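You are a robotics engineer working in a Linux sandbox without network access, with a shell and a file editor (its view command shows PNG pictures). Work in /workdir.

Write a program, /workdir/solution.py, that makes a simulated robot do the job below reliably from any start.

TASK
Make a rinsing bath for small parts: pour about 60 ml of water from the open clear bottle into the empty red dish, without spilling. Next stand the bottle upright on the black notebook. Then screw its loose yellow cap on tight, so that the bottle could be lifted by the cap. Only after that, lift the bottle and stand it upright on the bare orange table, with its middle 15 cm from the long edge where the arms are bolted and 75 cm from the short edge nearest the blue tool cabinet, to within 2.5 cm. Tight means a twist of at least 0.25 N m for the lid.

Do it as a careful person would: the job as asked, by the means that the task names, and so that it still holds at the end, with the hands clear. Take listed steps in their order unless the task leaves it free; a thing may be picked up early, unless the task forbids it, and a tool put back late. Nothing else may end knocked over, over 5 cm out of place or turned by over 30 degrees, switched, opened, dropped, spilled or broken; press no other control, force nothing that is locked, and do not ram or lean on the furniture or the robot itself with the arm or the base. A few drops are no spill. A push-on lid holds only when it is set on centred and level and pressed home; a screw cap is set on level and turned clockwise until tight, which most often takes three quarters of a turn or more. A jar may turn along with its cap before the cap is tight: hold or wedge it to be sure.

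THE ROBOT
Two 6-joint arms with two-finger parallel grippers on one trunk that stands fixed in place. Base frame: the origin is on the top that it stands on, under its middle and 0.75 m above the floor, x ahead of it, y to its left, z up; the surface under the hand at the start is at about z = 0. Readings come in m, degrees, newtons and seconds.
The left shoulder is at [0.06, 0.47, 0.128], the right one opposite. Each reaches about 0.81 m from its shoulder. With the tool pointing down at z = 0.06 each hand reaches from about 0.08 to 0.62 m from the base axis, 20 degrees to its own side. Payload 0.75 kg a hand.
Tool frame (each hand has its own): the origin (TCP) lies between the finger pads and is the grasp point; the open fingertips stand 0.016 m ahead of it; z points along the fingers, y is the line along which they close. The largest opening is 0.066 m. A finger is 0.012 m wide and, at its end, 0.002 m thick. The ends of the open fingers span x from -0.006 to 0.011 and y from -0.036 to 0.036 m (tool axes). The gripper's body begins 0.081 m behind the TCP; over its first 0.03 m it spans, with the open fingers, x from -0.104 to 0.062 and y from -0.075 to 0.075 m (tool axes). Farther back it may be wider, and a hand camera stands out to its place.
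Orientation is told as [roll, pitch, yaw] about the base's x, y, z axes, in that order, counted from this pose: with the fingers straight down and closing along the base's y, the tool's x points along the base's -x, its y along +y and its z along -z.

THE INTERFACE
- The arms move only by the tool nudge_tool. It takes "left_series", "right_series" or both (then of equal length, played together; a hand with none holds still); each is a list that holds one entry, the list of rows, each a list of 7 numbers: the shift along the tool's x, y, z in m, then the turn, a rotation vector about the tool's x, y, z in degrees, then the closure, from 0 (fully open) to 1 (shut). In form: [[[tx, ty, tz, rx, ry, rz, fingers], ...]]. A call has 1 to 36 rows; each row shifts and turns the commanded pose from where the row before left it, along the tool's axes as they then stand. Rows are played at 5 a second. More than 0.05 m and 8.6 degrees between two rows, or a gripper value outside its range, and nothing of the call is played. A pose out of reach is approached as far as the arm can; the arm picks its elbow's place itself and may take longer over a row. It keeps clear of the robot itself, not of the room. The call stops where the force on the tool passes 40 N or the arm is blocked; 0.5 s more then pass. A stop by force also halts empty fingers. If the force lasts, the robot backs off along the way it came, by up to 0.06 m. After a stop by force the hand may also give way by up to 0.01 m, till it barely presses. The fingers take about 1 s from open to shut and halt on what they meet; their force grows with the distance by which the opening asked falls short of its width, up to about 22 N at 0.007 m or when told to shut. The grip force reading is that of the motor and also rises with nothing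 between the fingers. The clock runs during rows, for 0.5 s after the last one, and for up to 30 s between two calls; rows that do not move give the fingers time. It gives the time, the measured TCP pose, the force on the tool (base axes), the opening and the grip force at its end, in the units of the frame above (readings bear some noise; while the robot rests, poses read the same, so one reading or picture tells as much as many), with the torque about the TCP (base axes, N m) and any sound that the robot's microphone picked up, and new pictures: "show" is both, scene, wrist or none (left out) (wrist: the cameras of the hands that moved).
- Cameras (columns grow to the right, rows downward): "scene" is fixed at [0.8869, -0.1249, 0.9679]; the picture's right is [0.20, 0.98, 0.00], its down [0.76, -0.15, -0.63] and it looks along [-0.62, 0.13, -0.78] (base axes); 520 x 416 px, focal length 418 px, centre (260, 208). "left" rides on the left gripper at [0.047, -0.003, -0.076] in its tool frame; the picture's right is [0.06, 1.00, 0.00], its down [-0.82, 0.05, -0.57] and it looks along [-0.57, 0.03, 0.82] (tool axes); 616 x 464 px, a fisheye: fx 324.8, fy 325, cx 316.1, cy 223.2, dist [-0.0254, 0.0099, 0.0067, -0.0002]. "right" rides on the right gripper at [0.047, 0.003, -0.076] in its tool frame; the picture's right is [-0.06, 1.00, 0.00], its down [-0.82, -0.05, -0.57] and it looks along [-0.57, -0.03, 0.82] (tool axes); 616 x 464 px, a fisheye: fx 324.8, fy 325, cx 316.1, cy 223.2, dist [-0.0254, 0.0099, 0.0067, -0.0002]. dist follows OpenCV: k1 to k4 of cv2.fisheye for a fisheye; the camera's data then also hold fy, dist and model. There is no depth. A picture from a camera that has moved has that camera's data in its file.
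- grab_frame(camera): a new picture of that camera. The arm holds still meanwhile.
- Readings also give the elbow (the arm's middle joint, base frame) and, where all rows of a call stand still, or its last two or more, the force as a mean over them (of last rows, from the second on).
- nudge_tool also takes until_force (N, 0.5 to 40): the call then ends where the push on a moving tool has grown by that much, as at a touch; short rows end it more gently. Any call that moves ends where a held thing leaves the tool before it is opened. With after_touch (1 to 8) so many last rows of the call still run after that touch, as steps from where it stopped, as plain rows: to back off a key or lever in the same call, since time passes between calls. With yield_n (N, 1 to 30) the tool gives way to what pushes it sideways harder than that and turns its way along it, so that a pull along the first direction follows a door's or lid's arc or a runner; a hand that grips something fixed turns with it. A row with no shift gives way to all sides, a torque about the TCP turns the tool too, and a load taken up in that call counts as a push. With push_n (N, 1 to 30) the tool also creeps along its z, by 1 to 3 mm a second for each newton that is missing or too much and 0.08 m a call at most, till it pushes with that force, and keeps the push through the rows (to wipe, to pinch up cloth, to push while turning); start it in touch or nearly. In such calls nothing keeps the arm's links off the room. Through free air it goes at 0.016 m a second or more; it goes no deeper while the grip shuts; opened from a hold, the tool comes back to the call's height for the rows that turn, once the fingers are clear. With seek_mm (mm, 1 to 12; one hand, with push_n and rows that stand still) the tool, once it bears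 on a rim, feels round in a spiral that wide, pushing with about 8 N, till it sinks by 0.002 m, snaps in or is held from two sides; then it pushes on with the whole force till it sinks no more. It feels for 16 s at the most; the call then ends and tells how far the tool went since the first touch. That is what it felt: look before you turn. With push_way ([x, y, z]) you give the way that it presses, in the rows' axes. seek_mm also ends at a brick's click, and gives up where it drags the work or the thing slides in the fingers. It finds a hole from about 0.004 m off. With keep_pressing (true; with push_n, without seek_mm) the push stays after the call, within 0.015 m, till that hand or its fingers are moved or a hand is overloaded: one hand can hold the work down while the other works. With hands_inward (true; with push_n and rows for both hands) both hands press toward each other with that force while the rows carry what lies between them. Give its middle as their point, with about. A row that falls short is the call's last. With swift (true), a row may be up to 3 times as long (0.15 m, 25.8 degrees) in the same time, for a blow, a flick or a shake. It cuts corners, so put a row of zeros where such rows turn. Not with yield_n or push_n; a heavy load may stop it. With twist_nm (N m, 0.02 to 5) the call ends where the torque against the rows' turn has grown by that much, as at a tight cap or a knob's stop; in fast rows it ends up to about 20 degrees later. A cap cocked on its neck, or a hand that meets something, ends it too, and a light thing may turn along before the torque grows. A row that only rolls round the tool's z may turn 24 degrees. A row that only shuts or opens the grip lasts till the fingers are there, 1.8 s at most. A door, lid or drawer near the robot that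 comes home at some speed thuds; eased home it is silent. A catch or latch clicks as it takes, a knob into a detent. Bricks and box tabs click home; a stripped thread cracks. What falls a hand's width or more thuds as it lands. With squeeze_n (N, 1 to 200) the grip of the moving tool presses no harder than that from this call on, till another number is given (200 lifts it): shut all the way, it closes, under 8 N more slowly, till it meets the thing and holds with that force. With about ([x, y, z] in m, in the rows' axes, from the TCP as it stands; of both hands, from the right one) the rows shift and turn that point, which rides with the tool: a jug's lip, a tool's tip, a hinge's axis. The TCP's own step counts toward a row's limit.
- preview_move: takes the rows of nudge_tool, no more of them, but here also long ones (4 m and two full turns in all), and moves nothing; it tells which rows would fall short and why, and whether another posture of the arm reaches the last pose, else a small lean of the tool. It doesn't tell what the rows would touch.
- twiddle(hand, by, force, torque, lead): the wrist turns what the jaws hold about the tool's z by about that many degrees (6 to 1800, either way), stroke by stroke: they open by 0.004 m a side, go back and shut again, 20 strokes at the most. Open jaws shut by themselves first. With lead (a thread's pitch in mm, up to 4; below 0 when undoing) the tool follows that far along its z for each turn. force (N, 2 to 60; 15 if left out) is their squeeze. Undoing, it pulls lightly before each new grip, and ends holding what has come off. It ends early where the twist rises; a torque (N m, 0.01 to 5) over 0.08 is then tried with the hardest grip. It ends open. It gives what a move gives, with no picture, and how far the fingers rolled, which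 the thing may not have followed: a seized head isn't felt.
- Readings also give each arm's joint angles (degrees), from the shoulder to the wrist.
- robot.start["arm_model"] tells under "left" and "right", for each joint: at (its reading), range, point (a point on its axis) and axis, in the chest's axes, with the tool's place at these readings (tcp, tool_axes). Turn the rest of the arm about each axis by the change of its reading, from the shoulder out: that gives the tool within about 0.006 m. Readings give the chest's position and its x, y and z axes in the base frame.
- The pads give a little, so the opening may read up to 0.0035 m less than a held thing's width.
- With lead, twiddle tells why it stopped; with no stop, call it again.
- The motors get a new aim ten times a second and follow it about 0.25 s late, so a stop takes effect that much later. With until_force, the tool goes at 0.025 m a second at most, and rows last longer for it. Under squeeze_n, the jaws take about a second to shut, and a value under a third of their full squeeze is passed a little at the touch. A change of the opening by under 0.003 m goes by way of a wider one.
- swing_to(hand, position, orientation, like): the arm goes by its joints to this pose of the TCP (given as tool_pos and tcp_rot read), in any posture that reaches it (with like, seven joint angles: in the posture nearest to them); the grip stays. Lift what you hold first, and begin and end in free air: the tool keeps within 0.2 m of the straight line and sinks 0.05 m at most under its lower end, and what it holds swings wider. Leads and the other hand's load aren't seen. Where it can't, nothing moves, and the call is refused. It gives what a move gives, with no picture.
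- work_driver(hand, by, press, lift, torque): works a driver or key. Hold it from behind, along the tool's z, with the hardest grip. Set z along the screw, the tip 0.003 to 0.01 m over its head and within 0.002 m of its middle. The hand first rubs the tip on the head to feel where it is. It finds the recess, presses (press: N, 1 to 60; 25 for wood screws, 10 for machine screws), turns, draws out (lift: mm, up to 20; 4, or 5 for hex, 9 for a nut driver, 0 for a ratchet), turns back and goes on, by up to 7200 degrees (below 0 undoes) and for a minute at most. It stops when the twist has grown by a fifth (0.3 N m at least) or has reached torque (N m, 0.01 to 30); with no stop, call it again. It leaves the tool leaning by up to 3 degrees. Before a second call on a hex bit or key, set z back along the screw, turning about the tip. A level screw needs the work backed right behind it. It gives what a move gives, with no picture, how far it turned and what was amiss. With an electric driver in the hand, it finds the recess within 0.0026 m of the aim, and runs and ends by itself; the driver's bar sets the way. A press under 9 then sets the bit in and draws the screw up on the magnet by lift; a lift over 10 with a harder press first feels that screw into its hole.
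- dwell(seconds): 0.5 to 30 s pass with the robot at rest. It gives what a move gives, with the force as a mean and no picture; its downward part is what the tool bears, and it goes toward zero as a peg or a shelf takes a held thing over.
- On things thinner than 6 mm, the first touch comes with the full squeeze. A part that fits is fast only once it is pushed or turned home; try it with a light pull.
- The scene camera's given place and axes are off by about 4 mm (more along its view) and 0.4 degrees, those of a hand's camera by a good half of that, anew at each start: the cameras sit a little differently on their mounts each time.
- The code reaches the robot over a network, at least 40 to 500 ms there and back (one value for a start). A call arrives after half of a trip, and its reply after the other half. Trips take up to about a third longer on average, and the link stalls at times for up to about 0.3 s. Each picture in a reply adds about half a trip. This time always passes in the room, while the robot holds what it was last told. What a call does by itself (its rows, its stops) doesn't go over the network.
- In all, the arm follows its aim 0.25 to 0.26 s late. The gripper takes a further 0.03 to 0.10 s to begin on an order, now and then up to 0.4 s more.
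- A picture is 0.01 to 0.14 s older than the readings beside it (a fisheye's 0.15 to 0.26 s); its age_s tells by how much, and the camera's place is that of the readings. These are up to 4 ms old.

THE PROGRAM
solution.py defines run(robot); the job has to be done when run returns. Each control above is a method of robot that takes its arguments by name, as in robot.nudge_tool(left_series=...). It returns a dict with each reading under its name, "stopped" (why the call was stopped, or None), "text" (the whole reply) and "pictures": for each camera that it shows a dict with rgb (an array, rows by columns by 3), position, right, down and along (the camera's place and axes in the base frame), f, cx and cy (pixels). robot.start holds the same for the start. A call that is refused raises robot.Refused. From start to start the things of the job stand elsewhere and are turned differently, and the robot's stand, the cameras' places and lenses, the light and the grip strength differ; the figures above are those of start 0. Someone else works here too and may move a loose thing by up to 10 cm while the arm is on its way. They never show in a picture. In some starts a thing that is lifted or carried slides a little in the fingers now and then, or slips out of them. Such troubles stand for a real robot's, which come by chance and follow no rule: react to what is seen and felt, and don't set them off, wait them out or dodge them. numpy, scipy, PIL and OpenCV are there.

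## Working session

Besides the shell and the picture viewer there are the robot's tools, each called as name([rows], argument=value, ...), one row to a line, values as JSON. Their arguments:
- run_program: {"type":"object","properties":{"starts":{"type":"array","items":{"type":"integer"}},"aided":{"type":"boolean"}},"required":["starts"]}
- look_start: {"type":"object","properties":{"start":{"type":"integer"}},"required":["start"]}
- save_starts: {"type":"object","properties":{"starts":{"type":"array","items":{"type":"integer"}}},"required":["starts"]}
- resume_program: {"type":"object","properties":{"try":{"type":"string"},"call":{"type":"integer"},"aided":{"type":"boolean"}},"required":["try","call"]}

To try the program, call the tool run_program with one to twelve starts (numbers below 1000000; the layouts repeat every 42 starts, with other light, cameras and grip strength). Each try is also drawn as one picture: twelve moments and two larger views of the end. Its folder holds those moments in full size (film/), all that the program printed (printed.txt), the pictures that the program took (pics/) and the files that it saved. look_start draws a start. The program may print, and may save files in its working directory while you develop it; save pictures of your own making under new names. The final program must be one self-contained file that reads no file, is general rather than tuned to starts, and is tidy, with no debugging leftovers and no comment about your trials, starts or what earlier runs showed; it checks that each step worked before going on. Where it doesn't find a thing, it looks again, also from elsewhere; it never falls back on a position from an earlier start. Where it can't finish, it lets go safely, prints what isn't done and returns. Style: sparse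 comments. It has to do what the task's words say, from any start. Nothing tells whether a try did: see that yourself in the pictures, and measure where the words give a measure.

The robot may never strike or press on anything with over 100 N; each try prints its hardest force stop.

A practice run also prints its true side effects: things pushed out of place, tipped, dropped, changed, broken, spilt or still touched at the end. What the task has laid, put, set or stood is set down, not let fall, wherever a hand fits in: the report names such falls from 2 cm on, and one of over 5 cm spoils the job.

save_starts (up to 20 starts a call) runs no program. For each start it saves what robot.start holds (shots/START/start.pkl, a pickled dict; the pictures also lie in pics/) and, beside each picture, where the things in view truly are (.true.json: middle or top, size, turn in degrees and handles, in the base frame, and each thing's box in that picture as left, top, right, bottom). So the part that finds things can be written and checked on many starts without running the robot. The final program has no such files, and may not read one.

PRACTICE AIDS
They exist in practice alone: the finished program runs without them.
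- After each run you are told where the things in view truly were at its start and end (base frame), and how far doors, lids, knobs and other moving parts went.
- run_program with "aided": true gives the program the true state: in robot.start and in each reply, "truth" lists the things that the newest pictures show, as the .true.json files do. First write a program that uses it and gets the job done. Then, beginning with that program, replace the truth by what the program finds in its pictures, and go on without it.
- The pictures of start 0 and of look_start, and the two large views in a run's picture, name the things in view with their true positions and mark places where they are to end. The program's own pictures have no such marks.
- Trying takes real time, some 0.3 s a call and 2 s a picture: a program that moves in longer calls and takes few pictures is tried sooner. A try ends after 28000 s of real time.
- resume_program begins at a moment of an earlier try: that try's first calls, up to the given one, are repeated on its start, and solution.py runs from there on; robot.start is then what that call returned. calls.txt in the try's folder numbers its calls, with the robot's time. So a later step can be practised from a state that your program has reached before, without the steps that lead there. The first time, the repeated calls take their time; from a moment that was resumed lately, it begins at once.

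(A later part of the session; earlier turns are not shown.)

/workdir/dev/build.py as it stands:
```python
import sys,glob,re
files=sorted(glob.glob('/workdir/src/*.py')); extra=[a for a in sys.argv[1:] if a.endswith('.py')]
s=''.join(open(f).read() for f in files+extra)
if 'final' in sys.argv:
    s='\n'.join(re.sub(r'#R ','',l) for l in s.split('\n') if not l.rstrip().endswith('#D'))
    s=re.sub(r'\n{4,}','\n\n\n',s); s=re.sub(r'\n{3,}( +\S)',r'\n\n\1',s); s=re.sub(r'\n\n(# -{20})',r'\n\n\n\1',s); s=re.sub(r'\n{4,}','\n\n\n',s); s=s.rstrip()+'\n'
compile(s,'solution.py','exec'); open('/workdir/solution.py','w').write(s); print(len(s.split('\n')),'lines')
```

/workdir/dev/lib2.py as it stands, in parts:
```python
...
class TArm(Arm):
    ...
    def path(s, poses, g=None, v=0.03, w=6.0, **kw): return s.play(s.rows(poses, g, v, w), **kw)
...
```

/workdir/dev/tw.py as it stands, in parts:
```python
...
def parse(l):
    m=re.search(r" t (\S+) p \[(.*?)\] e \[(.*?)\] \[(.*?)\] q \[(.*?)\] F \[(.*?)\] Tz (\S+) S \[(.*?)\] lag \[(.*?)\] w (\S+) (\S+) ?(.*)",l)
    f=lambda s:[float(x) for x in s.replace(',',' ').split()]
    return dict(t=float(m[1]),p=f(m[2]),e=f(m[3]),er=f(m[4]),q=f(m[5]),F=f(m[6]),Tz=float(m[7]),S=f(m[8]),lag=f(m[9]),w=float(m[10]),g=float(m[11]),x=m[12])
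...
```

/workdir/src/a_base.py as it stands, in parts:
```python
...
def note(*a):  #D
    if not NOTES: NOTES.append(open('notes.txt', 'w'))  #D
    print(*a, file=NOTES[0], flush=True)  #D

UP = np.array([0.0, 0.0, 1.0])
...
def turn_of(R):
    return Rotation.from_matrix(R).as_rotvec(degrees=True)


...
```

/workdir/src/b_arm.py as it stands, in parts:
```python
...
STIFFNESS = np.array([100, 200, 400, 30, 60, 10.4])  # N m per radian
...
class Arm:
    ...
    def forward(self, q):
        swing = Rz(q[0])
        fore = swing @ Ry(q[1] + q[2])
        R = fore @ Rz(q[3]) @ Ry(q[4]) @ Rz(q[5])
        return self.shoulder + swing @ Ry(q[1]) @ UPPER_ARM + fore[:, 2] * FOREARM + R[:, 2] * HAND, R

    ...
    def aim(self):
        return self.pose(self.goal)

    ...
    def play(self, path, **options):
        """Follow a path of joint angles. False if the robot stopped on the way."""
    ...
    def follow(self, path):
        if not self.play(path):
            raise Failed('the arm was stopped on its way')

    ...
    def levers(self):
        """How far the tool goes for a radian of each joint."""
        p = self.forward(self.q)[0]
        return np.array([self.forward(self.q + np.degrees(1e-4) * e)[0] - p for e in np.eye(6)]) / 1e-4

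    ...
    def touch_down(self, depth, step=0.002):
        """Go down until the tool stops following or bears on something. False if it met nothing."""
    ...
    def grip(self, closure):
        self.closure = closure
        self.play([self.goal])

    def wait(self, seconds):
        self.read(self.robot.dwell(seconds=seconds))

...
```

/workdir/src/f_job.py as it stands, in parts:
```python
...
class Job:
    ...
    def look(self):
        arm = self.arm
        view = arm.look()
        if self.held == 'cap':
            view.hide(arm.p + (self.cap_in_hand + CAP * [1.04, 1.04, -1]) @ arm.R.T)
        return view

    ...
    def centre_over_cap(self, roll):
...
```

```bash
cd /workdir; cat dev/tw.py dev/f.py dev/pics.py dev/lab.py dev/resume.py dev/ed.py; python dev/tw.py 033_start9 | head -80
```

```text
import sys,re
def parse(l):
    m=re.search(r" t (\S+) p \[(.*?)\] e \[(.*?)\] \[(.*?)\] q \[(.*?)\] F \[(.*?)\] Tz (\S+) S \[(.*?)\] lag \[(.*?)\] w (\S+) (\S+) ?(.*)",l)
    f=lambda s:[float(x) for x in s.replace(',',' ').split()]
    return dict(t=float(m[1]),p=f(m[2]),e=f(m[3]),er=f(m[4]),q=f(m[5]),F=f(m[6]),Tz=float(m[7]),S=f(m[8]),lag=f(m[9]),w=float(m[10]),g=float(m[11]),x=m[12])
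def fmt(d): return f"p {' '.join('%.1f'%(x*1000) for x in d['p'])} q6 {d['q'][5]:.0f} F {' '.join('%.0f'%x for x in d['F'])} S {' '.join('%.0f'%x for x in d['S'])} Tz {d['Tz']:.2f} lag {d['lag'][5]*0.1815:.2f} {'STOP' if 'stopped' in d['x'] else ''}"
if __name__=='__main__':
  for d in sys.argv[1:]:
    print('-----',d); on=False; last=''; prev=''
    for l in open(f'runs/{d}/notes.txt'):
        if l.startswith('== '): on=l.split()[1] in ('tighten',)
        if not on: continue
        if l.startswith('  . '):
            r=parse(l); 
            if l.startswith('  . w'): last=prev+f" | {' '.join('%.0f'%x for x in r['F'])} {r['Tz']:.2f} {r['lag'][5]*0.1815:.2f}"
            else: last=prev=fmt(r)
            if 'stopped' in r['x']: print('   ',last)
        elif l.startswith('  pic'):
            m=re.findall(r"\('(?:bottle|lid)', \[(.*?)\], (\S+), (\S+)\)",l)
            if len(m)==2 and show: print('   ',last,'| b',m[0][0][:13].replace('0.','').replace(',',''),m[0][1][:-2],m[0][2],'rel',round((float(m[1][1])-float(m[0][1])+180)%360-180))
        if l.startswith('DOWN'): show=True; print('   ',last,'idle')
        elif l.startswith(('UP','==')): show=False
        elif l.startswith(('TWIST','FAILED')): print(l.rstrip())
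"""f.py run nth before : lines before the nth FAILED"""
import sys,re
sys.path.insert(0,'dev'); from tw import parse
d=sys.argv[1]; L=open(f'runs/{d}/notes.txt').read().split('\n')
pat=sys.argv[4] if len(sys.argv)>4 else 'FAILED'
idx=[i for i,l in enumerate(L) if l.startswith(pat)]
i=idx[int(sys.argv[2])]; a,b=(sys.argv[3].split(',')+['0'])[:2]
for l in L[max(i-int(a),0):i+1+int(b)]:
    if l.startswith('  . '):
        r=parse(l); f=lambda v,s='%.0f':' '.join(s%x for x in v)
        print(f" {l.split()[1]}{l.split()[2]} t{r['t']:.0f} p {f([x*1000 for x in r['p']],'%.1f')} e {f(r['e'])} F {f(r['F'])} w {r['w']*1000:.1f} g{r['g']:.0f} {r['x'][:70]}")
    else: print(re.sub(r'  +',' ',l).replace("'",'')[:130])
"""pics.py run_dir(s) -t tag -i idx,idx -s scale -c cols -z x0,y0,x1,y1"""
from lab import *
import argparse
P=argparse.ArgumentParser(); P.add_argument('dirs',nargs='+'); P.add_argument('-t'); P.add_argument('-i'); P.add_argument('-s',type=float,default=0.5); P.add_argument('-c',type=int,default=4); P.add_argument('-z'); P.add_argument('--side'); A=P.parse_args()
ims=[];lb=[]
for d in A.dirs:
    L=list(enumerate(load(f'runs/{d}/log.pkl')))
    if A.t: L=[e for e in L if e[1]['tag'] in A.t.split(',')]
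    if A.side: L=[e for e in L if e[1]['side']==A.side]
    if A.i: L=[L[int(i)] for i in A.i.split(',') if -len(L)<=int(i)<len(L)]
    for i,e in L:
        z=[int(x) for x in A.z.split(',')] if A.z else [0,0,616,464]
        ims.append(zoom(e['pic']['rgb'],*z,A.s)); lb.append(f"{d.split('start')[1]}:{i} {e['tag']}")
tile(ims,A.c,labels=lb)
import pickle,sys,glob,numpy as np,cv2,time
sys.path.insert(0,'/workdir/dev')
from sh import tile,zoom
exec(''.join(open(f).read() for f in sorted(glob.glob('/workdir/src/*.py'))))
def picR(pic): return Rotation.from_matrix(np.array([pic['right'],pic['down'],pic['along']],float).T).as_matrix()
def rawview(pic,op=True): return View(pic,np.array(pic['position'],float),picR(pic))
def oldview(e,op=True):
    pic=e['pic']; d=e['d']; p=np.array(d['right_tool_pos']); R=Rotation.from_euler('xyz',d['right_tcp_rot'],degrees=True).as_matrix()@np.diag([-1.,1,-1])
    return View(pic,e['p']+e['R']@(R.T@(np.array(pic['position'])-p)),e['R']@R.T@picR(pic),d['right_width'])
def draw(v,curves,s=3,pad=15):
    uv=np.vstack([v.project(c) for c in curves]); x0,y0=np.maximum(uv.min(0).astype(int)-pad,0); x1,y1=uv.max(0).astype(int)+pad
    im=zoom(v.img.astype(np.uint8),x0,y0,x1,y1,s)
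    for k,c in enumerate(curves):
        for p in (v.project(c)-[x0,y0]+0.5)*s-0.5: cv2.circle(im,(int(round(p[0])),int(round(p[1]))),1,[(0,255,0),(0,255,255),(255,255,255),(255,0,255)][k%4],-1)
    return im
def load(path):
    out=[]
    with open(path,'rb') as f:
        while True:
            try: out.append(pickle.load(f))
            except EOFError: return out
def note(*a):
    if VERB: print(*a)
VERB=False
import lab as _lab
def verbose(v=True):
    global VERB; VERB=v
class Fake:
    def __init__(s,start): s.start=start
def start_of(n): return pickle.load(open(f'/workdir/shots/{n}/start.pkl','rb'))
def logview(e): return View(e['pic'],*e['cam'],e.get('width',0.066))
def truth_of(L): return {t['name']:t for e in L for t in (e['truth'] or [])}
"""resume.py try tag nth body.py : builds solution.py that restores the job's state and runs body's go(job)"""
import sys,pickle,base64,subprocess,zlib
sys.path.insert(0,'dev')
from lab import load
d,tag,n,body=sys.argv[1:5]
S=[s for s in load(f'runs/{d}/state.pkl') if s[0]==tag][int(n)]
calls=[l.split() for l in open(f'runs/{d}/calls.txt')]
call=max(int(c[0]) for c in calls if c[3]!='grab_frame' and float(c[1])<=S[1]+0.051)
blob=base64.b64encode(zlib.compress(pickle.dumps(S))).decode()
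open('dev/_r.py','w').write(open(body).read()+f'''

def run(robot):
    import base64,zlib
    _,_,state,arms,label=pickle.loads(zlib.decompress(base64.b64decode("{blob}")))
    job=Job(robot)
    for k,v in state.items(): setattr(job,k,v)
    for a,s in zip((job.arm,job.eye),arms): vars(a).update(s); a.read(robot.start)
    if label: job.label=Label.__new__(Label); vars(job.label).update(label)
    try: go(job)
    except Failed as e: print('FAILED',e); note('FAILED',e); job.arm.look()
''')
subprocess.run(['python','dev/build.py','dev/_r.py']); print('try',d,'call',call,'t',S[1])
def sub(f,a,b):
    f='/workdir/'+f; s=open(f).read(); assert s.count(a)>=1,(f,a); open(f,'w').write(s.replace(a,b,1))
def cut(f,a,b,new):
    """replace from the start of a up to (not including) b"""
    f='/workdir/'+f; s=open(f).read(); i=s.index(a); j=s.index(b,i+len(a)); open(f,'w').write(s[:i]+new+s[j:])
----- 033_start9
    p 440.7 -344.0 259.0 q6 -20 F 12 4 4 S 0 0 0 Tz -0.02 lag 0.06  idle
    p 440.7 -344.0 251.0 q6 -20 F 16 5 11 S 0 0 0 Tz 0.04 lag 0.07  | b 439 -333 -5 0 rel 59
TWIST -20 0.269 - 0.29 30.1
    p 438.7 -345.8 250.3 q6 12 F 3 0 30 S 0 0 0 Tz 0.29 lag 0.36  | b 439 -334 -24 0 rel 56
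    p 440.5 -343.8 261.3 q6 -65 F 12 4 4 S 0 0 0 Tz 0.08 lag 0.05  idle
    p 440.9 -343.2 251.2 q6 -65 F 15 5 12 S 0 0 0 Tz 0.00 lag 0.06  | b 439 -334 -25 0 rel 57
    p 440.3 -346.9 251.2 q6 -44 F 9 1 10 S 0 0 0 Tz -0.02 lag 2.45 STOP
TWIST -65 0.267 stopped in row 12 (right hand): the force on the tool passed
    p 440.3 -346.9 251.2 q6 -44 F 9 1 10 S 0 0 0 Tz -0.02 lag 2.45 STOP | b 438 -334 -28 0 rel 57
    p 439.9 -345.2 259.3 q6 25 F 6 3 -1 S 0 0 0 Tz -0.03 lag 0.07  idle
    p 439.5 -345.2 251.0 q6 25 F 15 4 12 S 0 0 0 Tz 0.07 lag 0.04  | b 438 -334 -28 0 rel 57
TWIST 25 0.265 - 0.37 34.6
    p 438.1 -346.8 250.3 q6 57 F 4 0 35 S 0 0 0 Tz 0.37 lag 0.30  | b 436 -335 -55 0 rel 54
    p 437.3 -346.0 260.6 q6 -111 F 11 5 2 S 0 0 0 Tz -0.03 lag 0.04  idle
    p 437.6 -347.4 251.0 q6 -111 F 16 5 10 S 0 0 0 Tz 0.04 lag 0.05  | b 436 -335 -56 0 rel 55
TWIST -110 0.263 - 0.26 28.8
    p 436.8 -352.2 250.2 q6 -78 F -0 -2 29 S 0 0 0 Tz 0.26 lag 0.25  | b 435 -337 -69 0 rel 54
    p 436.3 -348.8 260.9 q6 -20 F 9 2 1 S 0 0 0 Tz 0.00 lag 0.04  idle
    p 435.8 -348.7 251.0 q6 -20 F 16 5 9 S 0 0 0 Tz -0.03 lag 0.04  | b 434 -338 -70 0 rel 55
TWIST -20 0.261 - 0.26 28.2
    p 433.1 -348.3 250.2 q6 12 F -0 1 28 S 0 0 0 Tz 0.26 lag 0.25  | b 434 -335 -84 0 rel 55
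    p 435.6 -345.6 258.5 q6 -65 F 8 2 -1 S 0 0 0 Tz 0.03 lag 0.02  idle
    p 434.7 -345.6 251.1 q6 -65 F 15 5 10 S 0 0 0 Tz 0.03 lag 0.01  | b 434 -335 -84 0 rel 54
TWIST -65 0.259 - 0.2 27.7
    p 433.8 -347.9 250.2 q6 -32 F 0 -0 28 S 0 0 0 Tz 0.20 lag 0.27  | b 433 -333 -95 0 rel 55
    p 434.3 -344.6 260.8 q6 25 F 11 4 3 S 0 0 0 Tz -0.01 lag 0.04  idle
    p 434.9 -344.6 258.7 q6 25 F 13 5 8 S 0 0 0 Tz 0.01 lag 0.07  | b 433 -334 -95 0 rel 54
TWIST 25 0.257 - 0.16 15.5
    p 433.3 -345.4 250.8 q6 58 F -5 -1 16 S 0 0 0 Tz 0.16 lag 0.15  | b 435 -333 -101 0 rel 55
    p 435.3 -342.7 255.9 q6 -110 F 16 4 6 S 0 0 0 Tz 0.04 lag 0.04  idle
    p 434.3 -342.8 251.2 q6 -110 F 16 5 11 S 0 0 0 Tz 0.05 lag 0.03  | b 434 -333 -101 0 rel 55
TWIST -110 0.255 - 0.18 25.5
    p 434.6 -345.1 250.4 q6 -77 F 2 -0 26 S 0 0 0 Tz 0.18 lag 0.17  | b 435 -339 -122 0 rel 55
FAILED the cap is not tight
    p 436.1 -349.4 257.1 q6 -20 F 4 1 1 S 0 0 0 Tz 0.01 lag -0.03  idle
    p 437.4 -348.9 250.8 q6 -20 F 13 4 14 S 0 0 0 Tz 0.03 lag -0.01  | b 435 -339 -122 0 rel 54
TWIST -20 0.269 - 0.38 36.2
    p 436.4 -350.7 250.0 q6 12 F 4 1 36 S 0 0 0 Tz 0.38 lag 0.32  | b 434 -341 -152 0 rel 53
    p 435.1 -351.6 260.7 q6 -66 F 16 4 6 S 0 0 0 Tz 0.03 lag -0.01  idle
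    p 433.3 -351.4 250.9 q6 -66 F 15 4 11 S 0 0 0 Tz 0.07 lag -0.00  | b 434 -341 -154 0 rel 54
TWIST -65 0.267 - 0.2 33.8
    p 431.3 -353.4 250.2 q6 -33 F 4 1 34 S 0 0 0 Tz 0.20 lag 0.20  | b 432 -34 -168 1 rel 53
    p 431.8 -351.5 260.0 q6 25 F 6 3 0 S 0 0 0 Tz -0.01 lag -0.05  idle
    p 432.1 -351.9 251.0 q6 25 F 15 5 11 S 0 0 0 Tz 0.07 lag -0.06  | b 431 -341 -169 0 rel 54
TWIST 25 0.265 - 0.33 36.0
    p 431.4 -356.2 249.9 q6 58 F 5 1 36 S 0 0 0 Tz 0.33 lag 0.21  | b 428 -342 174 0 rel 53
    p 430.6 -353.6 261.3 q6 -111 F 10 3 4 S 0 0 0 Tz 0.01 lag -0.05  idle
    p 430.3 -353.5 251.0 q6 -111 F 15 5 11 S 0 0 0 Tz 0.06 lag -0.04  | b 428 -342 174 0 rel 53
    p 430.9 -358.6 251.1 q6 -84 F 3 0 7 S 0 0 0 Tz -0.02 lag 1.20 STOP
TWIST -110 0.263 stopped in row 16 (right hand): the force on the tool passed
    p 430.9 -358.6 251.1 q6 -84 F 3 0 7 S 0 0 0 Tz -0.02 lag 1.20 STOP | b 427 -344 168 0 rel 53
    p 428.6 -353.7 260.9 q6 -20 F 13 4 4 S 0 0 0 Tz 0.00 lag -0.01  idle
    p 427.8 -353.7 250.7 q6 -20 F 14 5 12 S 0 0 0 Tz -0.04 lag -0.01  | b 427 -344 168 0 rel 53
TWIST -20 0.261 - 0.31 25.6
    p 426.3 -356.2 250.3 q6 12 F -3 -1 26 S 0 0 0 Tz 0.31 lag 0.26  | b 426 -345 141 0 rel 53
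    p 427.1 -356.2 259.8 q6 -66 F 10 2 3 S 0 0 0 Tz 0.07 lag 0.01  idle
    p 427.0 -355.9 251.0 q6 -66 F 13 3 12 S 0 0 0 Tz 0.03 lag 0.02  | b 426 -345 140 0 rel 54
    p 424.8 -360.1 251.0 q6 -36 F 5 0 8 S 0 0 0 Tz -0.06 lag 0.79 STOP
TWIST -65 0.259 stopped in row 16 (right hand): the force on the tool passed
    p 424.8 -360.1 251.0 q6 -36 F 5 0 8 S 0 0 0 Tz -0.06 lag 0.79 STOP | b 425 -344 135 0 rel 53
    p 425.6 -355.1 257.9 q6 25 F 11 2 2 S 0 0 0 Tz 0.01 lag 0.03  idle
    p 424.7 -355.2 250.8 q6 25 F 14 4 13 S 0 0 0 Tz 0.01 lag 0.03  | b 424 -345 135 0 rel 53
TWIST 25 0.257 - 0.36 29.9
    p 423.6 -357.1 250.0 q6 58 F -2 -1 30 S 0 0 0 Tz 0.36 lag 0.32  | b 422 -346 109 0 rel 53
    p 423.2 -357.3 260.8 q6 -111 F 9 3 3 S 0 0 0 Tz -0.02 lag 0.08  idle
    p 422.9 -357.7 251.1 q6 -110 F 14 5 11 S 0 0 0 Tz 0.09 lag 0.05  | b 422 -346 108 0 rel 53
TWIST -110 0.255 - 0.26 35.9
    p 423.0 -362.5 249.9 q6 -78 F 6 -1 36 S 0 0 0 Tz 0.26 lag 0.28  | b 421 -347 98 0 rel 53
FAILED the cap is not tight
    p 421.4 -357.7 256.4 q6 -20 F -6 -2 -6 S 0 0 0 Tz -0.05 lag 0.08  idle
    p 421.7 -357.4 250.6 q6 -20 F 12 4 15 S 0 0 0 Tz 0.01 lag 0.07  | b 421 -348 98 0 rel 53
    p 420.8 -358.2 250.6 q6 2 F 4 2 7 S 0 0 0 Tz -0.07 lag 2.23 STOP
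TWIST -20 0.269 stopped in row 13 (right hand): the force on the tool passed
    p 420.8 -358.2 250.6 q6 2 F 4 2 7 S 0 0 0 Tz -0.07 lag 2.23 STOP | b 42 -348 77 0 rel 53
    p 421.1 -359.1 259.2 q6 -66 F 6 1 1 S 0 0 0 Tz -0.03 lag 0.07  idle
    p 421.6 -359.6 250.8 q6 -66 F 13 4 12 S 0 0 0 Tz 0.03 lag 0.07  | b 42 -349 77 0 rel 53
    p 420.3 -363.5 250.9 q6 -36 F 3 0 7 S 0 0 0 Tz -0.01 lag 0.83 STOP
TWIST -65 0.267 stopped in row 16 (right hand): the force on the tool passed
    p 420.3 -363.5 250.9 q6 -36 F 3 0 7 S 0 0 0 Tz -0.01 lag 0.83 STOP | b 419 -348 72 0 rel 53Exception ignored on flushing sys.stdout:
BrokenPipeError: [Errno 32] Broken pipe
```

```bash
cd /workdir; cat > dev/tw2.py <<'E'
import sys,re,numpy as np
sys.path.insert(0,'dev'); from tw import parse
K=np.array([100,200,400,30,60,10.4])
def row(r): return f"p {' '.join('%.1f'%(x*1000) for x in r['p'])} q {' '.join('%.1f'%x for x in r['q'])} tau {' '.join('%.2f'%x for x in np.radians(r['lag'])*K)} F {' '.join('%.0f'%x for x in r['F'])} Tz {r['Tz']} {r['x'][:20]}"
if __name__=='__main__':
  d=sys.argv[1]; a,b=map(int,sys.argv[2].split(',')); on=False; n=-1
  for l in open(f'runs/{d}/notes.txt'):
    if l.startswith('DOWN'): n+=1; on=a<=n<b
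    if l.startswith('UP') and on: print(); on=False
    if on and l.startswith('  . '): print(row(parse(l)))
E
python dev/tw2.py 033_start9 0,4; for s in 3 10 11; do python dev/tw.py 033_start$s | grep -v idle | grep -v "^TWIST.* - " | cut -c1-150; done; grep -h "stopped" runs/033_start3/notes.txt | tail -1 | cut -c200-
```

```text
p 440.5 -343.9 256.5 q 18.4 8.6 73.5 3.4 97.4 -20.2 tau 0.23 -5.45 -0.07 -0.13 -0.07 0.07 F 17 7 9 Tz -0.03 
p 441.2 -343.7 255.5 q 18.4 8.6 73.6 3.5 97.1 -20.2 tau 0.26 -5.83 2.37 -0.15 -0.22 0.07 F 16 5 8 Tz -0.01 
p 440.6 -343.9 253.1 q 18.3 8.6 74.1 3.5 96.9 -20.3 tau 0.28 -5.93 2.02 -0.16 -0.38 0.08 F 18 6 7 Tz 0.01 
p 441.0 -343.7 251.8 q 18.4 8.5 74.5 3.5 96.4 -20.3 tau 0.24 -5.76 2.51 -0.15 -0.27 0.08 F 17 6 8 Tz 0.0 
p 440.4 -344.1 251.0 q 18.3 8.1 75.2 3.5 95.8 -20.2 tau 0.28 -4.57 0.91 -0.15 -0.05 0.07 F 16 5 9 Tz 0.04 
p 440.7 -344.0 251.0 q 18.4 8.1 75.2 3.4 95.6 -20.2 tau 0.23 -4.64 3.84 -0.12 -0.32 0.07 F 16 5 11 Tz 0.04 
p 438.7 -345.8 250.3 q 18.5 7.7 75.9 2.9 95.5 12.2 tau 0.05 8.83 8.17 -0.20 -0.10 0.36 F 3 0 30 Tz 0.29 

p 440.8 -343.6 261.3 q 18.3 8.0 73.3 3.6 97.1 -65.2 tau 0.24 -4.05 0.84 -0.09 -0.15 0.06 F 12 3 5 Tz 0.01 
p 440.6 -343.5 258.0 q 18.4 8.0 73.9 3.6 96.7 -65.1 tau 0.19 -4.36 -0.07 -0.08 -0.15 0.05 F 15 4 7 Tz 0.02 
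p 440.9 -343.5 256.3 q 18.4 8.0 74.3 3.5 96.2 -65.1 tau 0.17 -4.36 0.35 -0.06 -0.12 0.05 F 14 4 8 Tz 0.03 
p 441.4 -343.5 254.2 q 18.4 8.0 74.6 3.5 95.8 -65.1 tau 0.19 -4.71 1.12 -0.06 -0.14 0.06 F 14 5 8 Tz 0.02 
p 441.4 -343.2 253.0 q 18.4 7.9 75.0 3.6 95.4 -65.1 tau 0.17 -4.50 1.68 -0.08 -0.14 0.06 F 14 5 7 Tz -0.04 
p 441.7 -343.3 251.0 q 18.3 7.9 75.4 3.6 95.0 -65.2 tau 0.21 -4.68 2.09 -0.08 -0.16 0.07 F 17 4 10 Tz 0.03 
p 441.5 -343.4 251.0 q 18.3 7.8 75.6 3.6 94.9 -65.2 tau 0.26 -4.36 3.84 -0.11 -0.38 0.07 F 16 5 12 Tz 0.0 
p 440.9 -343.2 251.2 q 18.4 7.5 76.0 3.6 94.5 -65.2 tau 0.14 -3.35 4.12 -0.09 -0.39 0.06 F 15 5 12 Tz 0.0 
p 440.3 -346.9 251.2 q 18.3 7.0 76.6 2.7 94.2 -44.3 tau 0.26 10.37 8.94 -0.02 0.17 2.45 F 9 1 10 Tz -0.02 stopped in row 12 (r

p 439.7 -345.3 259.1 q 18.2 8.6 72.9 3.5 98.2 24.7 tau -0.05 -4.43 3.77 -0.01 -0.69 0.07 F 14 5 7 Tz 0.0 
p 439.8 -345.1 257.1 q 18.2 8.6 73.3 3.5 97.8 24.7 tau -0.09 -4.54 4.12 -0.01 -0.70 0.07 F 15 4 8 Tz 0.0 
p 440.2 -344.9 255.3 q 18.2 8.6 73.6 3.5 97.5 24.7 tau -0.10 -4.89 5.31 -0.01 -0.77 0.07 F 15 4 8 Tz 0.05 
p 440.2 -345.2 253.3 q 18.2 8.6 74.1 3.5 97.0 24.6 tau -0.03 -4.82 5.10 -0.01 -0.77 0.09 F 15 5 7 Tz -0.02 
p 440.3 -344.9 251.0 q 18.2 8.5 74.6 3.5 96.6 24.7 tau -0.10 -4.92 4.89 -0.01 -0.71 0.07 F 16 6 10 Tz 0.02 
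p 440.2 -345.0 250.9 q 18.2 8.2 75.0 3.6 96.1 24.8 tau -0.07 -4.08 5.24 -0.04 -0.63 0.06 F 15 5 10 Tz 0.08 
p 439.5 -345.2 251.0 q 18.2 7.8 75.6 3.5 95.6 24.9 tau -0.14 -2.62 4.12 0.01 -0.47 0.04 F 15 4 12 Tz 0.07 
p 438.1 -346.8 250.3 q 18.3 7.4 76.2 3.0 95.3 57.4 tau -0.26 10.72 8.73 -0.12 -0.13 0.30 F 4 0 35 Tz 0.37 

p 437.0 -346.2 260.4 q 18.2 7.5 74.2 3.6 97.2 -110.6 tau -0.28 -4.78 4.12 0.01 -0.62 0.04 F 16 6 8 Tz 0.01 
p 436.8 -346.3 257.3 q 18.1 7.4 74.9 3.6 96.7 -110.6 tau -0.21 -4.82 2.72 -0.02 -0.53 0.04 F 16 6 6 Tz 0.04 
p 436.8 -346.2 256.3 q 18.1 7.4 75.1 3.6 96.5 -110.7 tau -0.24 -4.96 4.40 -0.02 -0.75 0.05 F 13 6 6 Tz 0.02 
p 437.2 -346.4 253.3 q 18.1 7.3 75.8 3.6 95.8 -110.6 tau -0.16 -4.89 2.79 -0.04 -0.44 0.05 F 17 6 8 Tz 0.03 
p 438.0 -347.3 251.4 q 17.9 7.3 76.2 3.7 95.4 -110.6 tau 0.16 -4.96 3.21 -0.05 -0.37 0.05 F 16 6 8 Tz 0.05 
p 437.9 -347.3 251.0 q 17.9 7.2 76.4 3.7 95.2 -110.7 tau 0.17 -4.78 4.89 -0.07 -0.58 0.05 F 16 7 9 Tz 0.06 
p 437.6 -347.4 251.0 q 17.9 6.8 76.9 3.7 94.6 -110.7 tau 0.14 -3.60 4.33 -0.05 -0.39 0.05 F 16 5 10 Tz 0.04 
p 436.8 -352.2 250.2 q 17.8 6.6 77.4 2.7 94.7 -77.7 tau 0.37 9.25 10.12 0.09 -0.29 0.25 F -0 -2 29 Tz 0.26 

----- 033_start3
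    p 411.7 -342.8 256.5 q6 -22 F 13 4 10 S 0 0 0 Tz 0.07 lag 0.15  | b 408 -34 106 0 rel -47
    p 409.6 -344.3 256.0 q6 10 F 2 -0 30 S 0 0 0 Tz 0.33 lag 0.39  | b 407 -342 89 0 rel -58
    p 410.7 -345.5 256.6 q6 -67 F 16 4 10 S 0 0 0 Tz 0.02 lag 0.12  | b 407 -342 88 0 rel -57
    p 409.2 -345.8 255.9 q6 -35 F 3 1 31 S 0 0 0 Tz 0.36 lag 0.37  | b 406 -343 60 0 rel -59
    p 410.6 -344.6 256.9 q6 24 F 12 4 13 S 0 0 0 Tz 0.01 lag 0.12  | b 406 -343 59 0 rel -59
    p 410.5 -349.7 256.4 q6 56 F 4 -2 34 S 0 0 0 Tz 0.20 lag 0.33  | b 403 -344 49 0 rel -58
    p 410.3 -347.2 256.7 q6 -112 F 13 3 13 S 0 0 0 Tz 0.04 lag 0.13  | b 404 -344 49 0 rel -59
    p 410.6 -351.5 256.5 q6 -90 F -2 -1 1 S 0 0 0 Tz -0.05 lag 2.19 STOP
TWIST -110 0.263 stopped in row 13 (right hand): the force on the tool passed
    p 410.6 -351.5 256.5 q6 -90 F -2 -1 1 S 0 0 0 Tz -0.05 lag 2.19 STOP | b 403 -345 46 0 rel -58
    p 408.3 -348.2 256.5 q6 -22 F 12 5 12 S 0 0 0 Tz -0.05 lag 0.07  | b 403 -344 46 0 rel -58
    p 406.7 -347.1 256.6 q6 2 F -3 -1 1 S 0 0 0 Tz -0.05 lag 1.99 STOP
TWIST -20 0.261 stopped in row 13 (right hand): the force on the tool passed
    p 406.7 -347.1 256.6 q6 2 F -3 -1 1 S 0 0 0 Tz -0.05 lag 1.99 STOP | b 403 -341 33 0 rel -59
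    p 407.8 -344.8 256.4 q6 -67 F 12 4 16 S 0 0 0 Tz 0.01 lag 0.06  | b 403 -341 33 0 rel -59
    p 407.7 -345.1 256.5 q6 -48 F -3 0 2 S 0 0 0 Tz -0.06 lag 2.75 STOP
TWIST -65 0.259 stopped in row 11 (right hand): the torque grew by the amoun
    p 407.7 -345.1 256.5 q6 -48 F -3 0 2 S 0 0 0 Tz -0.06 lag 2.75 STOP | b 404 -342 14 0 rel -58
----- 033_start10
    p 402.7 -312.1 254.8 q6 -21 F 12 5 12 S 0 0 0 Tz -0.01 lag -0.17  | b 396 -304 -90 0 rel 152
    p 402.5 -314.1 254.3 q6 12 F -5 -4 25 S 0 0 0 Tz 0.31 lag 0.05  | b 395 -307 -111 0 rel 142
    p 404.1 -318.0 254.8 q6 -66 F 12 6 11 S 0 0 0 Tz 0.02 lag -0.17  | b 395 -308 -112 0 rel 142
    p 403.4 -321.3 254.7 q6 -34 F -2 -1 3 S 0 0 0 Tz -0.02 lag 0.06 STOP
TWIST -65 0.267 stopped in row 17 (right hand): the force on the tool passed
    p 403.4 -321.3 254.7 q6 -34 F -2 -1 3 S 0 0 0 Tz -0.02 lag 0.06 STOP | b 395 -307 -120 0 rel 143
    p 400.3 -315.4 254.7 q6 25 F 14 5 9 S 0 0 0 Tz 0.02 lag 0.02  | b 395 -307 -120 0 rel 143
    p 399.6 -313.7 254.4 q6 58 F 1 3 29 S 0 0 0 Tz 0.24 lag 0.26  | b 398 -307 -130 0 rel 143
    p 407.6 -316.1 254.8 q6 -111 F 11 5 15 S 0 0 0 Tz -0.03 lag 0.06  | b 398 -307 -130 0 rel 143
    p 407.3 -317.4 254.4 q6 -87 F 0 0 4 S 0 0 0 Tz -0.08 lag 1.94 STOP
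TWIST -110 0.263 stopped in row 14 (right hand): the torque grew by the amoun
    p 407.3 -317.4 254.4 q6 -87 F 0 0 4 S 0 0 0 Tz -0.08 lag 1.94 STOP | b 398 -308 -150 0 rel 141
----- 033_start11
    p 440.6 -254.1 255.3 q6 -20 F 17 9 13 S 0 0 0 Tz 0.07 lag 0.15  | b 433 -252 -115 0 rel -176
    p 439.6 -254.9 255.1 q6 12 F -4 -3 25 S 0 0 0 Tz 0.35 lag 0.36  | b 432 -253 -138 0 rel 175
    p 440.0 -254.5 255.2 q6 -66 F 17 9 12 S 0 0 0 Tz 0.03 lag 0.11  | b 432 -254 -139 0 rel 175
    p 439.3 -254.5 255.1 q6 -40 F -3 -1 0 S 0 0 0 Tz -0.03 lag 1.60 STOP
TWIST -65 0.267 stopped in row 15 (right hand): the force on the tool passed
    p 439.3 -254.5 255.1 q6 -40 F -3 -1 0 S 0 0 0 Tz -0.03 lag 1.60 STOP | b 431 -252 -155 0 rel 173
    p 438.5 -253.8 255.2 q6 25 F 17 9 12 S 0 0 0 Tz -0.01 lag 0.13  | b 431 -252 -155 0 rel 173
    p 439.6 -256.1 255.0 q6 46 F -3 -2 0 S 0 0 0 Tz -0.04 lag 2.43 STOP
TWIST 25 0.265 stopped in row 12 (right hand): the force on the tool passed
    p 439.6 -256.1 255.0 q6 46 F -3 -2 0 S 0 0 0 Tz -0.04 lag 2.43 STOP | b 43 -253 -162 0 rel 173
    p 439.8 -253.5 255.2 q6 -111 F 14 7 13 S 0 0 0 Tz 0.01 lag 0.06  | b 43 -253 -162 0 rel 173
    p 441.1 -256.3 255.1 q6 -92 F -2 -1 1 S 0 0 0 Tz -0.04 lag 2.78 STOP
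TWIST -110 0.263 stopped in row 11 (right hand): the force on the tool passed
    p 441.1 -256.3 255.1 q6 -92 F -2 -1 1 S 0 0 0 Tz -0.04 lag 2.78 STOP | b 428 -254 -167 0 rel 173
    p 436.3 -255.5 255.0 q6 -20 F 16 8 10 S 0 0 0 Tz 0.04 lag 0.06  | b 428 -254 -167 0 rel 172
    p 435.8 -257.2 254.9 q6 13 F 0 -1 28 S 0 0 0 Tz 0.31 lag 0.26  | b 427 -256 164 0 rel 172
    p 435.0 -256.8 255.1 q6 -66 F 17 9 12 S 0 0 0 Tz 0.01 lag 0.06  | b 427 -256 163 0 rel 173
    p 433.0 -256.3 255.0 q6 -33 F -6 -3 26 S 0 0 0 Tz 0.22 lag 0.27  | b 423 -253 142 0 rel 172
    p 428.9 -253.8 254.9 q6 25 F 16 9 11 S 0 0 0 Tz 0.01 lag 0.10  | b 422 -253 141 0 rel 173
    p 428.7 -253.8 254.8 q6 58 F -2 -1 26 S 0 0 0 Tz 0.31 lag 0.36  | b 422 -253 113 0 rel 173
    p 430.9 -253.7 255.2 q6 -110 F 17 10 13 S 0 0 0 Tz 0.00 lag 0.07  | b 422 -253 112 0 rel 173
    p 430.9 -253.1 255.0 q6 -87 F -4 -1 0 S 0 0 0 Tz -0.06 lag 2.02 STOP
TWIST -110 0.255 stopped in row 14 (right hand): the force on the tool passed
    p 430.9 -253.1 255.0 q6 -87 F -4 -1 0 S 0 0 0 Tz -0.06 lag 2.02 STOP | b 423 -254 99 0 rel 173
FAILED the cap is not tight
    p 430.2 -256.7 254.8 q6 -20 F 17 10 12 S 0 0 0 Tz -0.03 lag 0.10  | b 422 -254 99 0 rel 173
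    p 428.8 -258.4 255.0 q6 9 F -4 -1 -1 S 0 0 0 Tz -0.09 lag 0.98 STOP
TWIST -20 0.269 stopped in row 17 (right hand): the force on the tool passed
    p 428.8 -258.4 255.0 q6 9 F -4 -1 -1 S 0 0 0 Tz -0.09 lag 0.98 STOP | b 422 -256 71 0 rel 172
    p 430.2 -258.6 254.8 q6 -66 F 15 8 13 S 0 0 0 Tz -0.01 lag 0.15  | b 422 -256 71 0 rel 172
    p 429.5 -258.8 255.0 q6 -43 F -3 -0 -1 S 0 0 0 Tz -0.09 lag 2.18 STOP
TWIST -65 0.267 stopped in row 13 (right hand): the torque grew by the amoun
    p 429.5 -258.8 255.0 q6 -43 F -3 -0 -1 S 0 0 0 Tz -0.09 lag 2.18 STOP | b 422 -256 49 0 rel 173
```

```bash
cd /workdir; cat > dev/x18.py <<'E'
def axes_of(arm):
    R = arm.forward(arm.q)[1]
    return np.array([np.radians(turn_of(arm.forward(arm.q + np.degrees(1e-4) * e)[1] @ R.T)) for e in np.eye(6)]) / 1e-4
def show(arm, what):
    d = arm.reply; F, T = np.array(d['right_ft_force']), np.array(d['right_ft_torque'])
    tau = arm.levers() @ F + axes_of(arm) @ T
    note('X', what, 'p', (arm.p * 1000).round(1), 'q', arm.q.round(2), 'F', F, 'T', T, 'tau', tau.round(2), (d['stopped'] or '')[:70])
    return tau
def bear(arm, n, rows=4):
    tau = show(arm, 'before %d' % n)
    change = -np.degrees((arm.levers()[:, 2] * n - tau) / STIFFNESS) * [1, 1, 1, 1, 1, 0]
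    rest = arm.goal
    ok = arm.play([rest + change * min(i / rows, 1) for i in range(1, rows + 4)])
    return ok
def go(job):
    arm = job.arm
    for roll, torque, top in ((-10, 0.27, 35), (-10, 0.30, 36), (-10, 0.33, 37)):
        job.centre_over_cap(roll)
        arm.grip(0.64)
        arm.touch_down(0.022)
        arm.look()
        rest = arm.goal
        show(arm, 'touch'); arm.wait(1); note(arm.reply['text']); note(list(arm.reply))
        ok = all(bear(arm, n) for n in (15, 28, top, top))
        if ok:
            show(arm, 'pressed'); arm.wait(1); show(arm, 'waited'); arm.look()
            ok = arm.play(arm.roll(arm.goal[5] + 26, 1.4), twist_nm=torque)
        show(arm, 'turned'); arm.look()
        if ok: arm.follow([np.r_[rest[:5], arm.goal[5]]])
        arm.go(arm.aim[0] + UP * 0.02, step=0.004)
        arm.grip(0)
E
python dev/resume.py 033_start9 tighten 0 dev/x18.py
```

```text
1352 lines
try 033_start9 call 299 t 414.0
```

resume_program(try="033_start9", call=299, aided=true)

```text
start 9: the program ran to its end; ended at 525 s after 92 calls; force stops 1, the hardest at 41 N; side effects: none; picture: runs/034_start9/film.png
truly, at the start (base frame, m): water bottle middle [0.128, -0.079, 0.107], turned 120.0 degrees; red parts dish middle [0.23, -0.358, 0.023], turned -90.0 degrees; notebook middle [0.424, -0.33, 0.013], turned -43.0 degrees; table front strip top [0.04, 0.15, 0.0], turned -90.0 degrees; front port wheel middle [0.455, 0.376, 0.144], turned to -0.0 degrees (shut 0.0, open 360.0); rear port wheel middle [0.404, -0.09, 0.178], turned to -0.0 degrees (shut 0.0, open 360.0); mouse cord middle [0.387, 0.45, 0.006]; mouse scroll wheel middle [0.365, 0.244, 0.025], turned to 0.0 degrees (shut 0.0, open 360.0); small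 cutting mat middle [0.49, -0.276, 0.005], turned -89.0 degrees; lid middle [0.08, -0.3, 0.007], turned -90.0 degrees; pendant reverse key middle [0.306, 0.741, 0.033], slid to -0.0 (shut 0.0, open 0.002); computer mouse middle [0.357, 0.213, 0.019], turned -106.0 degrees; pendant power knob middle [0.259, 0.764, 0.037], turned to 0.0 degrees (shut 0.0, open 90.0); pendant spin key middle [0.302, 0.77, 0.033], slid to -0.0 (shut 0.0, open 0.002); deck screw middle [0.609, -0.012, 0.347], turned -90.0 degrees; radio pendant middle [0.327, 0.774, 0.015], turned -82.0 degrees
truly, at the end (base frame, m): water bottle middle [0.441, -0.332, 0.125], turned -52.0 degrees; red parts dish middle [0.231, -0.357, 0.023], turned -90.0 degrees; notebook middle [0.426, -0.33, 0.013], turned -44.0 degrees; table front strip top [0.04, 0.15, 0.0], turned -90.0 degrees; lid middle [0.441, -0.332, 0.229], turned 1.0 degrees; rear port wheel middle [0.404, -0.09, 0.178], turned to -0.0 degrees (shut 0.0, open 360.0); front port wheel middle [0.455, 0.376, 0.144], turned to -0.0 degrees (shut 0.0, open 360.0); small cutting mat middle [0.49, -0.276, 0.005], turned -89.0 degrees; large cutting mat middle [0.625, -0.259, 0.002], turned -89.0 degrees; mouse cord middle [0.387, 0.45, 0.006]; deck screw middle [0.61, -0.012, 0.347], turned -90.0 degrees; red wire spool middle [0.617, -0.097, 0.046], turned -90.0 degrees; short cross screwdriver middle [0.696, -0.527, 0.017], turned -3.0 degrees; mouse scroll wheel middle [0.365, 0.244, 0.025], turned to 0.0 degrees (shut 0.0, open 360.0); medium flat screwdriver middle [0.709, -0.557, 0.017], turned -3.0 degrees; pendant reverse key middle [0.306, 0.741, 0.033], slid to -0.0 (shut 0.0, open 0.002)
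truly, parts that move: front port wheel turns from 0 (shut) to 360 (open) degrees: -0 at the start, -0 to -0 on the way, -0 at the end; rear port wheel turns from 0 (shut) to 360 (open) degrees: -0 at the start, -0 to -0 on the way, -0 at the end; mouse scroll wheel turns from 0 (shut) to 360 (open) degrees: 0 at the start, 0 to 0 on the way, 0 at the end; pendant reverse key slides from 0 (shut) to 2 (open) mm: -0 at the start, -0 to -0 on the way, -0 at the end; pendant power knob turns from 0 (shut) to 90 (open) degrees: 0 at the start, 0 to 0 on the way, 0 at the end; pendant spin key slides from 0 (shut) to 2 (open) mm: -0 at the start, -0 to -0 on the way, -0 at the end; pendant forward key slides from 0 (shut) to 2 (open) mm: -0 at the start, -0 to -0 on the way, -0 at the end
```

```bash
cd /workdir; grep -E "^X|  pic" runs/034_start9/notes.txt | sed -E 's/ +/ /g; s/\[ /[/g; s/ \]/]/g' | cut -c1-230; grep -A22 -m1 "^X touch" runs/034_start9/notes.txt | cut -c1-250 | tail -21
```

```text
 pic 0 right ('bottle', [0.439, -0.333, 0.125], -5.0, 0) ('lid', [0.439, -0.333, 0.229], 54.0, 0)
 pic 1 right ('bottle', [0.439, -0.333, 0.125], -5.0, 0) ('lid', [0.439, -0.333, 0.229], 54.0, 0)
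 pic 2 right ('bottle', [0.439, -0.333, 0.125], -5.0, 0) ('lid', [0.439, -0.333, 0.229], 54.0, 0)
X touch p [439.2 -344.6 251.1] q [18.44 7.59 75.83 3.24 95.26 -10.12] F [14.7 5.8 11.4] T [-0.12 0.39 0.] tau [0.16 -2.2 -5.64 0.29 -2.8 0.02] 
X before 15 p [439.1 -344.4 250.9] q [18.44 7.56 75.92 3.31 95.19 -10.17] F [13.4 3.8 10.8] T [-0.07 0.38 0.] tau [-0.41 -2.22 -5.19 0.03 -2.45 0.02] 
X before 28 p [445.2 -342.6 251.9] q [18.46 7.28 76.15 3.21 92.99 -10.26] F [-0.2 0.1 8.7] T [0. 0.6 0.06] tau [0.13 -3. -2.11 0.32 0.49 -0.02] 
X before 35 p [444.4 -342.4 251.] q [18.44 7.28 76.31 3.37 93.06 -10.37] F [0.8 0.9 31.1] T [0.04 0.01 -0.03] tau [0.2 -12.52 -9.81 0.52 -0.58 0.03] 
X before 35 p [443.9 -342.4 250.7] q [18.43 7.33 76.3 3.43 93.23 -10.27] F [-0.7 -0.4 35.] T [-0.28 0.33 0.06] tau [0.01 -13.92 -10.28 0.23 0.18 -0.04] 
X pressed p [442.3 -343.4 250.4] q [18.42 7.3 76.38 3.34 93.68 -10.27] F [-2.8 0.3 30.6] T [-0.08 0.1 -0.03] tau [0.47 -12.57 -8.86 0.54 0.35 0.03] 
X waited p [442.3 -343.5 250.3] q [18.4 7.29 76.41 3.34 93.66 -10.29] F [-2.6 -0.6 32.7] T [-0.09 0.19 -0.06] tau [0.07 -13.35 -9.4 0.4 0.43 0.07] 
 pic 3 right ('bottle', [0.441, -0.333, 0.125], -5.0, 0) ('lid', [0.442, -0.333, 0.229], 54.0, 0)
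X turned p [442.7 -343.3 250.3] q [18.66 7.36 76.31 2.84 93.64 14.35] F [0.5 -0.6 35.8] T [-0.49 0.64 0.4] tau [0.1 -13.7 -10.29 -0.01 0.39 -0.37] 
 pic 4 right ('bottle', [0.442, -0.332, 0.125], -24.0, 0) ('lid', [0.442, -0.332, 0.229], 30.0, 0)
 pic 5 right ('bottle', [0.442, -0.333, 0.125], -25.0, 0) ('lid', [0.442, -0.333, 0.229], 29.0, 0)
 pic 6 right ('bottle', [0.442, -0.333, 0.125], -25.0, 0) ('lid', [0.442, -0.333, 0.229], 29.0, 0)
 pic 7 right ('bottle', [0.442, -0.333, 0.125], -25.0, 0) ('lid', [0.442, -0.333, 0.229], 29.0, 0)
X touch p [443.4 -343.7 251.] q [18.37 9.32 73.53 3.25 97. -10.15] F [14.4 3.6 14.4] T [-0.13 0.44 0.03] tau [-0.59 -3.54 -6.23 -0.06 -2.5 -0.] 
X before 15 p [443.5 -343.4 250.7] q [18.37 9.29 73.62 3.32 96.88 -10.15] F [13.7 3.9 13.9] T [-0.12 0.42 0.04] tau [-0.37 -3.44 -6.02 0.04 -2.41 -0.01] 
X before 28 p [448.7 -342. 251.7] q [18.37 9.11 73.7 3.24 95.15 -10.35] F [-5.9 -0.4 3.9] T [-0.19 0.49 0.01] tau [0.68 -1.79 0.26 0.32 1.64 0.02] 
X before 36 p [444.5 -342.9 250.4] q [18.51 9.27 73.72 3.07 96.45 -10.26] F [-2.5 -1.6 28.9] T [-0.03 -0.13 0.04] tau [-0.22 -12.22 -8.31 0.1 0.41 -0.05] 
X before 36 p [443.3 -343.5 249.8] q [18.58 9.33 73.75 2.88 96.84 -10.29] F [-0.2 1.1 37.4] T [-0.15 0.07 -0.04] tau [0.41 -15.03 -11.06 0.47 0.07 0.05] 
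X pressed p [443.1 -343.1 249.8] q [18.64 9.31 73.77 2.88 96.83 -10.23] F [-3.4 -2.5 33.8] T [0.02 -0.17 -0.02] tau [-0.5 -14.36 -9.59 0.05 0.63 0.01] 
X waited p [443.1 -343. 249.8] q [18.7 9.31 73.77 2.78 96.81 -10.18] F [-3.7 -1.5 35.] T [-0.01 -0.17 -0.02] tau [-0.08 -14.84 -9.94 0.23 0.62 0.01] 
 pic 8 right ('bottle', [0.442, -0.333, 0.125], -25.0, 0) ('lid', [0.442, -0.333, 0.229], 29.0, 0)
X turned p [441.9 -341.5 249.8] q [18.79 9.31 73.79 3.13 96.99 13.69] F [-0.6 1.1 39.] T [-0.13 -0.14 0.35] tau [0.85 -15.9 -11.66 0.54 -0.02 -0.35] 
 pic 9 right ('bottle', [0.44, -0.331, 0.125], -47.0, 0) ('lid', [0.441, -0.331, 0.229], 6.0, 0)
 pic 10 right ('bottle', [0.44, -0.331, 0.125], -48.0, 0) ('lid', [0.44, -0.331, 0.229], 5.0, 0)
 pic 11 right ('bottle', [0.44, -0.331, 0.125], -48.0, 0) ('lid', [0.44, -0.331, 0.229], 5.0, 0)
 pic 12 right ('bottle', [0.44, -0.331, 0.126], -48.0, 0) ('lid', [0.439, -0.331, 0.229], 5.0, 0)
X touch p [440.6 -341.8 251.1] q [18.61 7.6 75.84 3.53 94.63 -9.86] F [14.4 4.7 13.] T [-0.11 0.44 -0.01] tau [-0.25 -2.91 -6.01 0.14 -2.66 0.04] 
X before 15 p [440.5 -341.8 251.2] q [18.63 7.53 75.91 3.52 94.54 -9.9] F [13. 4.2 10.9] T [-0.12 0.43 0.02] tau [-0.22 -2.25 -5.13 0.11 -2.36 0.01] 
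X before 28 p [446.8 -339.5 251.8] q [18.63 7.45 75.96 3.56 92.55 -9.9] F [3.3 2.5 13.9] T [-0.22 0.5 0.05] tau [0.54 -4.66 -4.44 0.38 -0.43 -0.02] 
X before 37 p [447.6 -338.1 251.6] q [18.74 7.41 76.07 3.63 92.08 -9.9] F [-0.4 -0.6 25.3] T [-0.31 0.39 0.06] tau [-0.11 -10.01 -7.37 0.07 0.2 -0.04] 
X before 37 p [444.6 -339.9 250.5] q [18.88 7.43 76.21 3.14 92.95 -9.85] F [-7. -1.7 33.3] T [0.07 0.05 -0.01] tau [0.34 -14.44 -9.11 0.58 1.06 0.02] 
X pressed p [441.7 -340.9 250.2] q [18.91 7.44 76.24 3.09 93.82 -9.79] F [-2.5 -0.6 36.] T [-0.09 -0.02 0.] tau [0.13 -14.88 -10.61 0.34 0.21 -0.] 
X waited p [441.6 -340.9 250.1] q [18.92 7.49 76.18 3.07 93.92 -9.87] F [-0.4 -0.2 37.3] T [-0.16 0.04 -0.02] tau [-0.04 -15.06 -11.27 0.25 -0.14 0.02] 
 pic 13 right ('bottle', [0.441, -0.331, 0.125], -48.0, 0) ('lid', [0.44, -0.331, 0.229], 5.0, 0)
X turned p [441. -341.2 251.] q [18.95 7.38 76.16 2.98 94.06 -5.94] F [1.7 0.2 5.4] T [-0.12 0.51 -0.02] tau [-0.18 -1.45 -1.41 0.03 0.14 0.05] stopped in row 5 (right hand): the force on the tool passed its limit 
 pic 14 right ('bottle', [0.44, -0.332, 0.126], -52.0, 0) ('lid', [0.44, -0.331, 0.229], 1.0, 1)
left_tool_pos: [0.299, 0.4716, 0.3373]
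left_tcp_rot: [0.1, 0.5, 0.2]
left_ft_force: [-0.2, 0.8, 0.6]
left_mean force: [-0.04, -0.08, -0.03]
left_ft_torque: [0.01, -0.01, 0.0]
left_width: 0.0658
left_grip_force: 0.1
left_joint angles: [-0.3, -18.7, 0.0, 88.1, -0.1, 111.2, -0.2]
left_elbow: [0.0198, 0.4683, 0.4308]
right_tool_pos: [0.4372, -0.3321, 0.2522]
right_tcp_rot: [3.0, -1.9, 28.9]
right_ft_force: [13.4, 3.8, 10.8]
right_mean force: [14.58, 4.6, 11.16]
right_ft_torque: [-0.07, 0.38, 0.0]
right_width: 0.0235
right_grip_force: 0.0
right_joint angles: [18.5, 7.6, 0.0, 75.8, 3.3, 95.2, -10.2]
right_elbow: [0.1542, -0.4405, 0.4143]
chest position: [0.0003, 0.0001, 0.1279]
chest axes: [[1.0, 0.0, 0.0001], [0.0, 1.0, -0.0001], [-0.0001, 0.0001, 1.0]]
['stopped', 'text', 't', 'left_tool_pos', 'left_tcp_rot', 'left_ft_force', 'left_mean force', 'left_ft_torque', 'left_width', 'left_grip_force', 'left_joint angles', 'left_elbow', 'right_tool_pos', 'right_tcp_rot', 'right_ft_force', 'right_mean force
```

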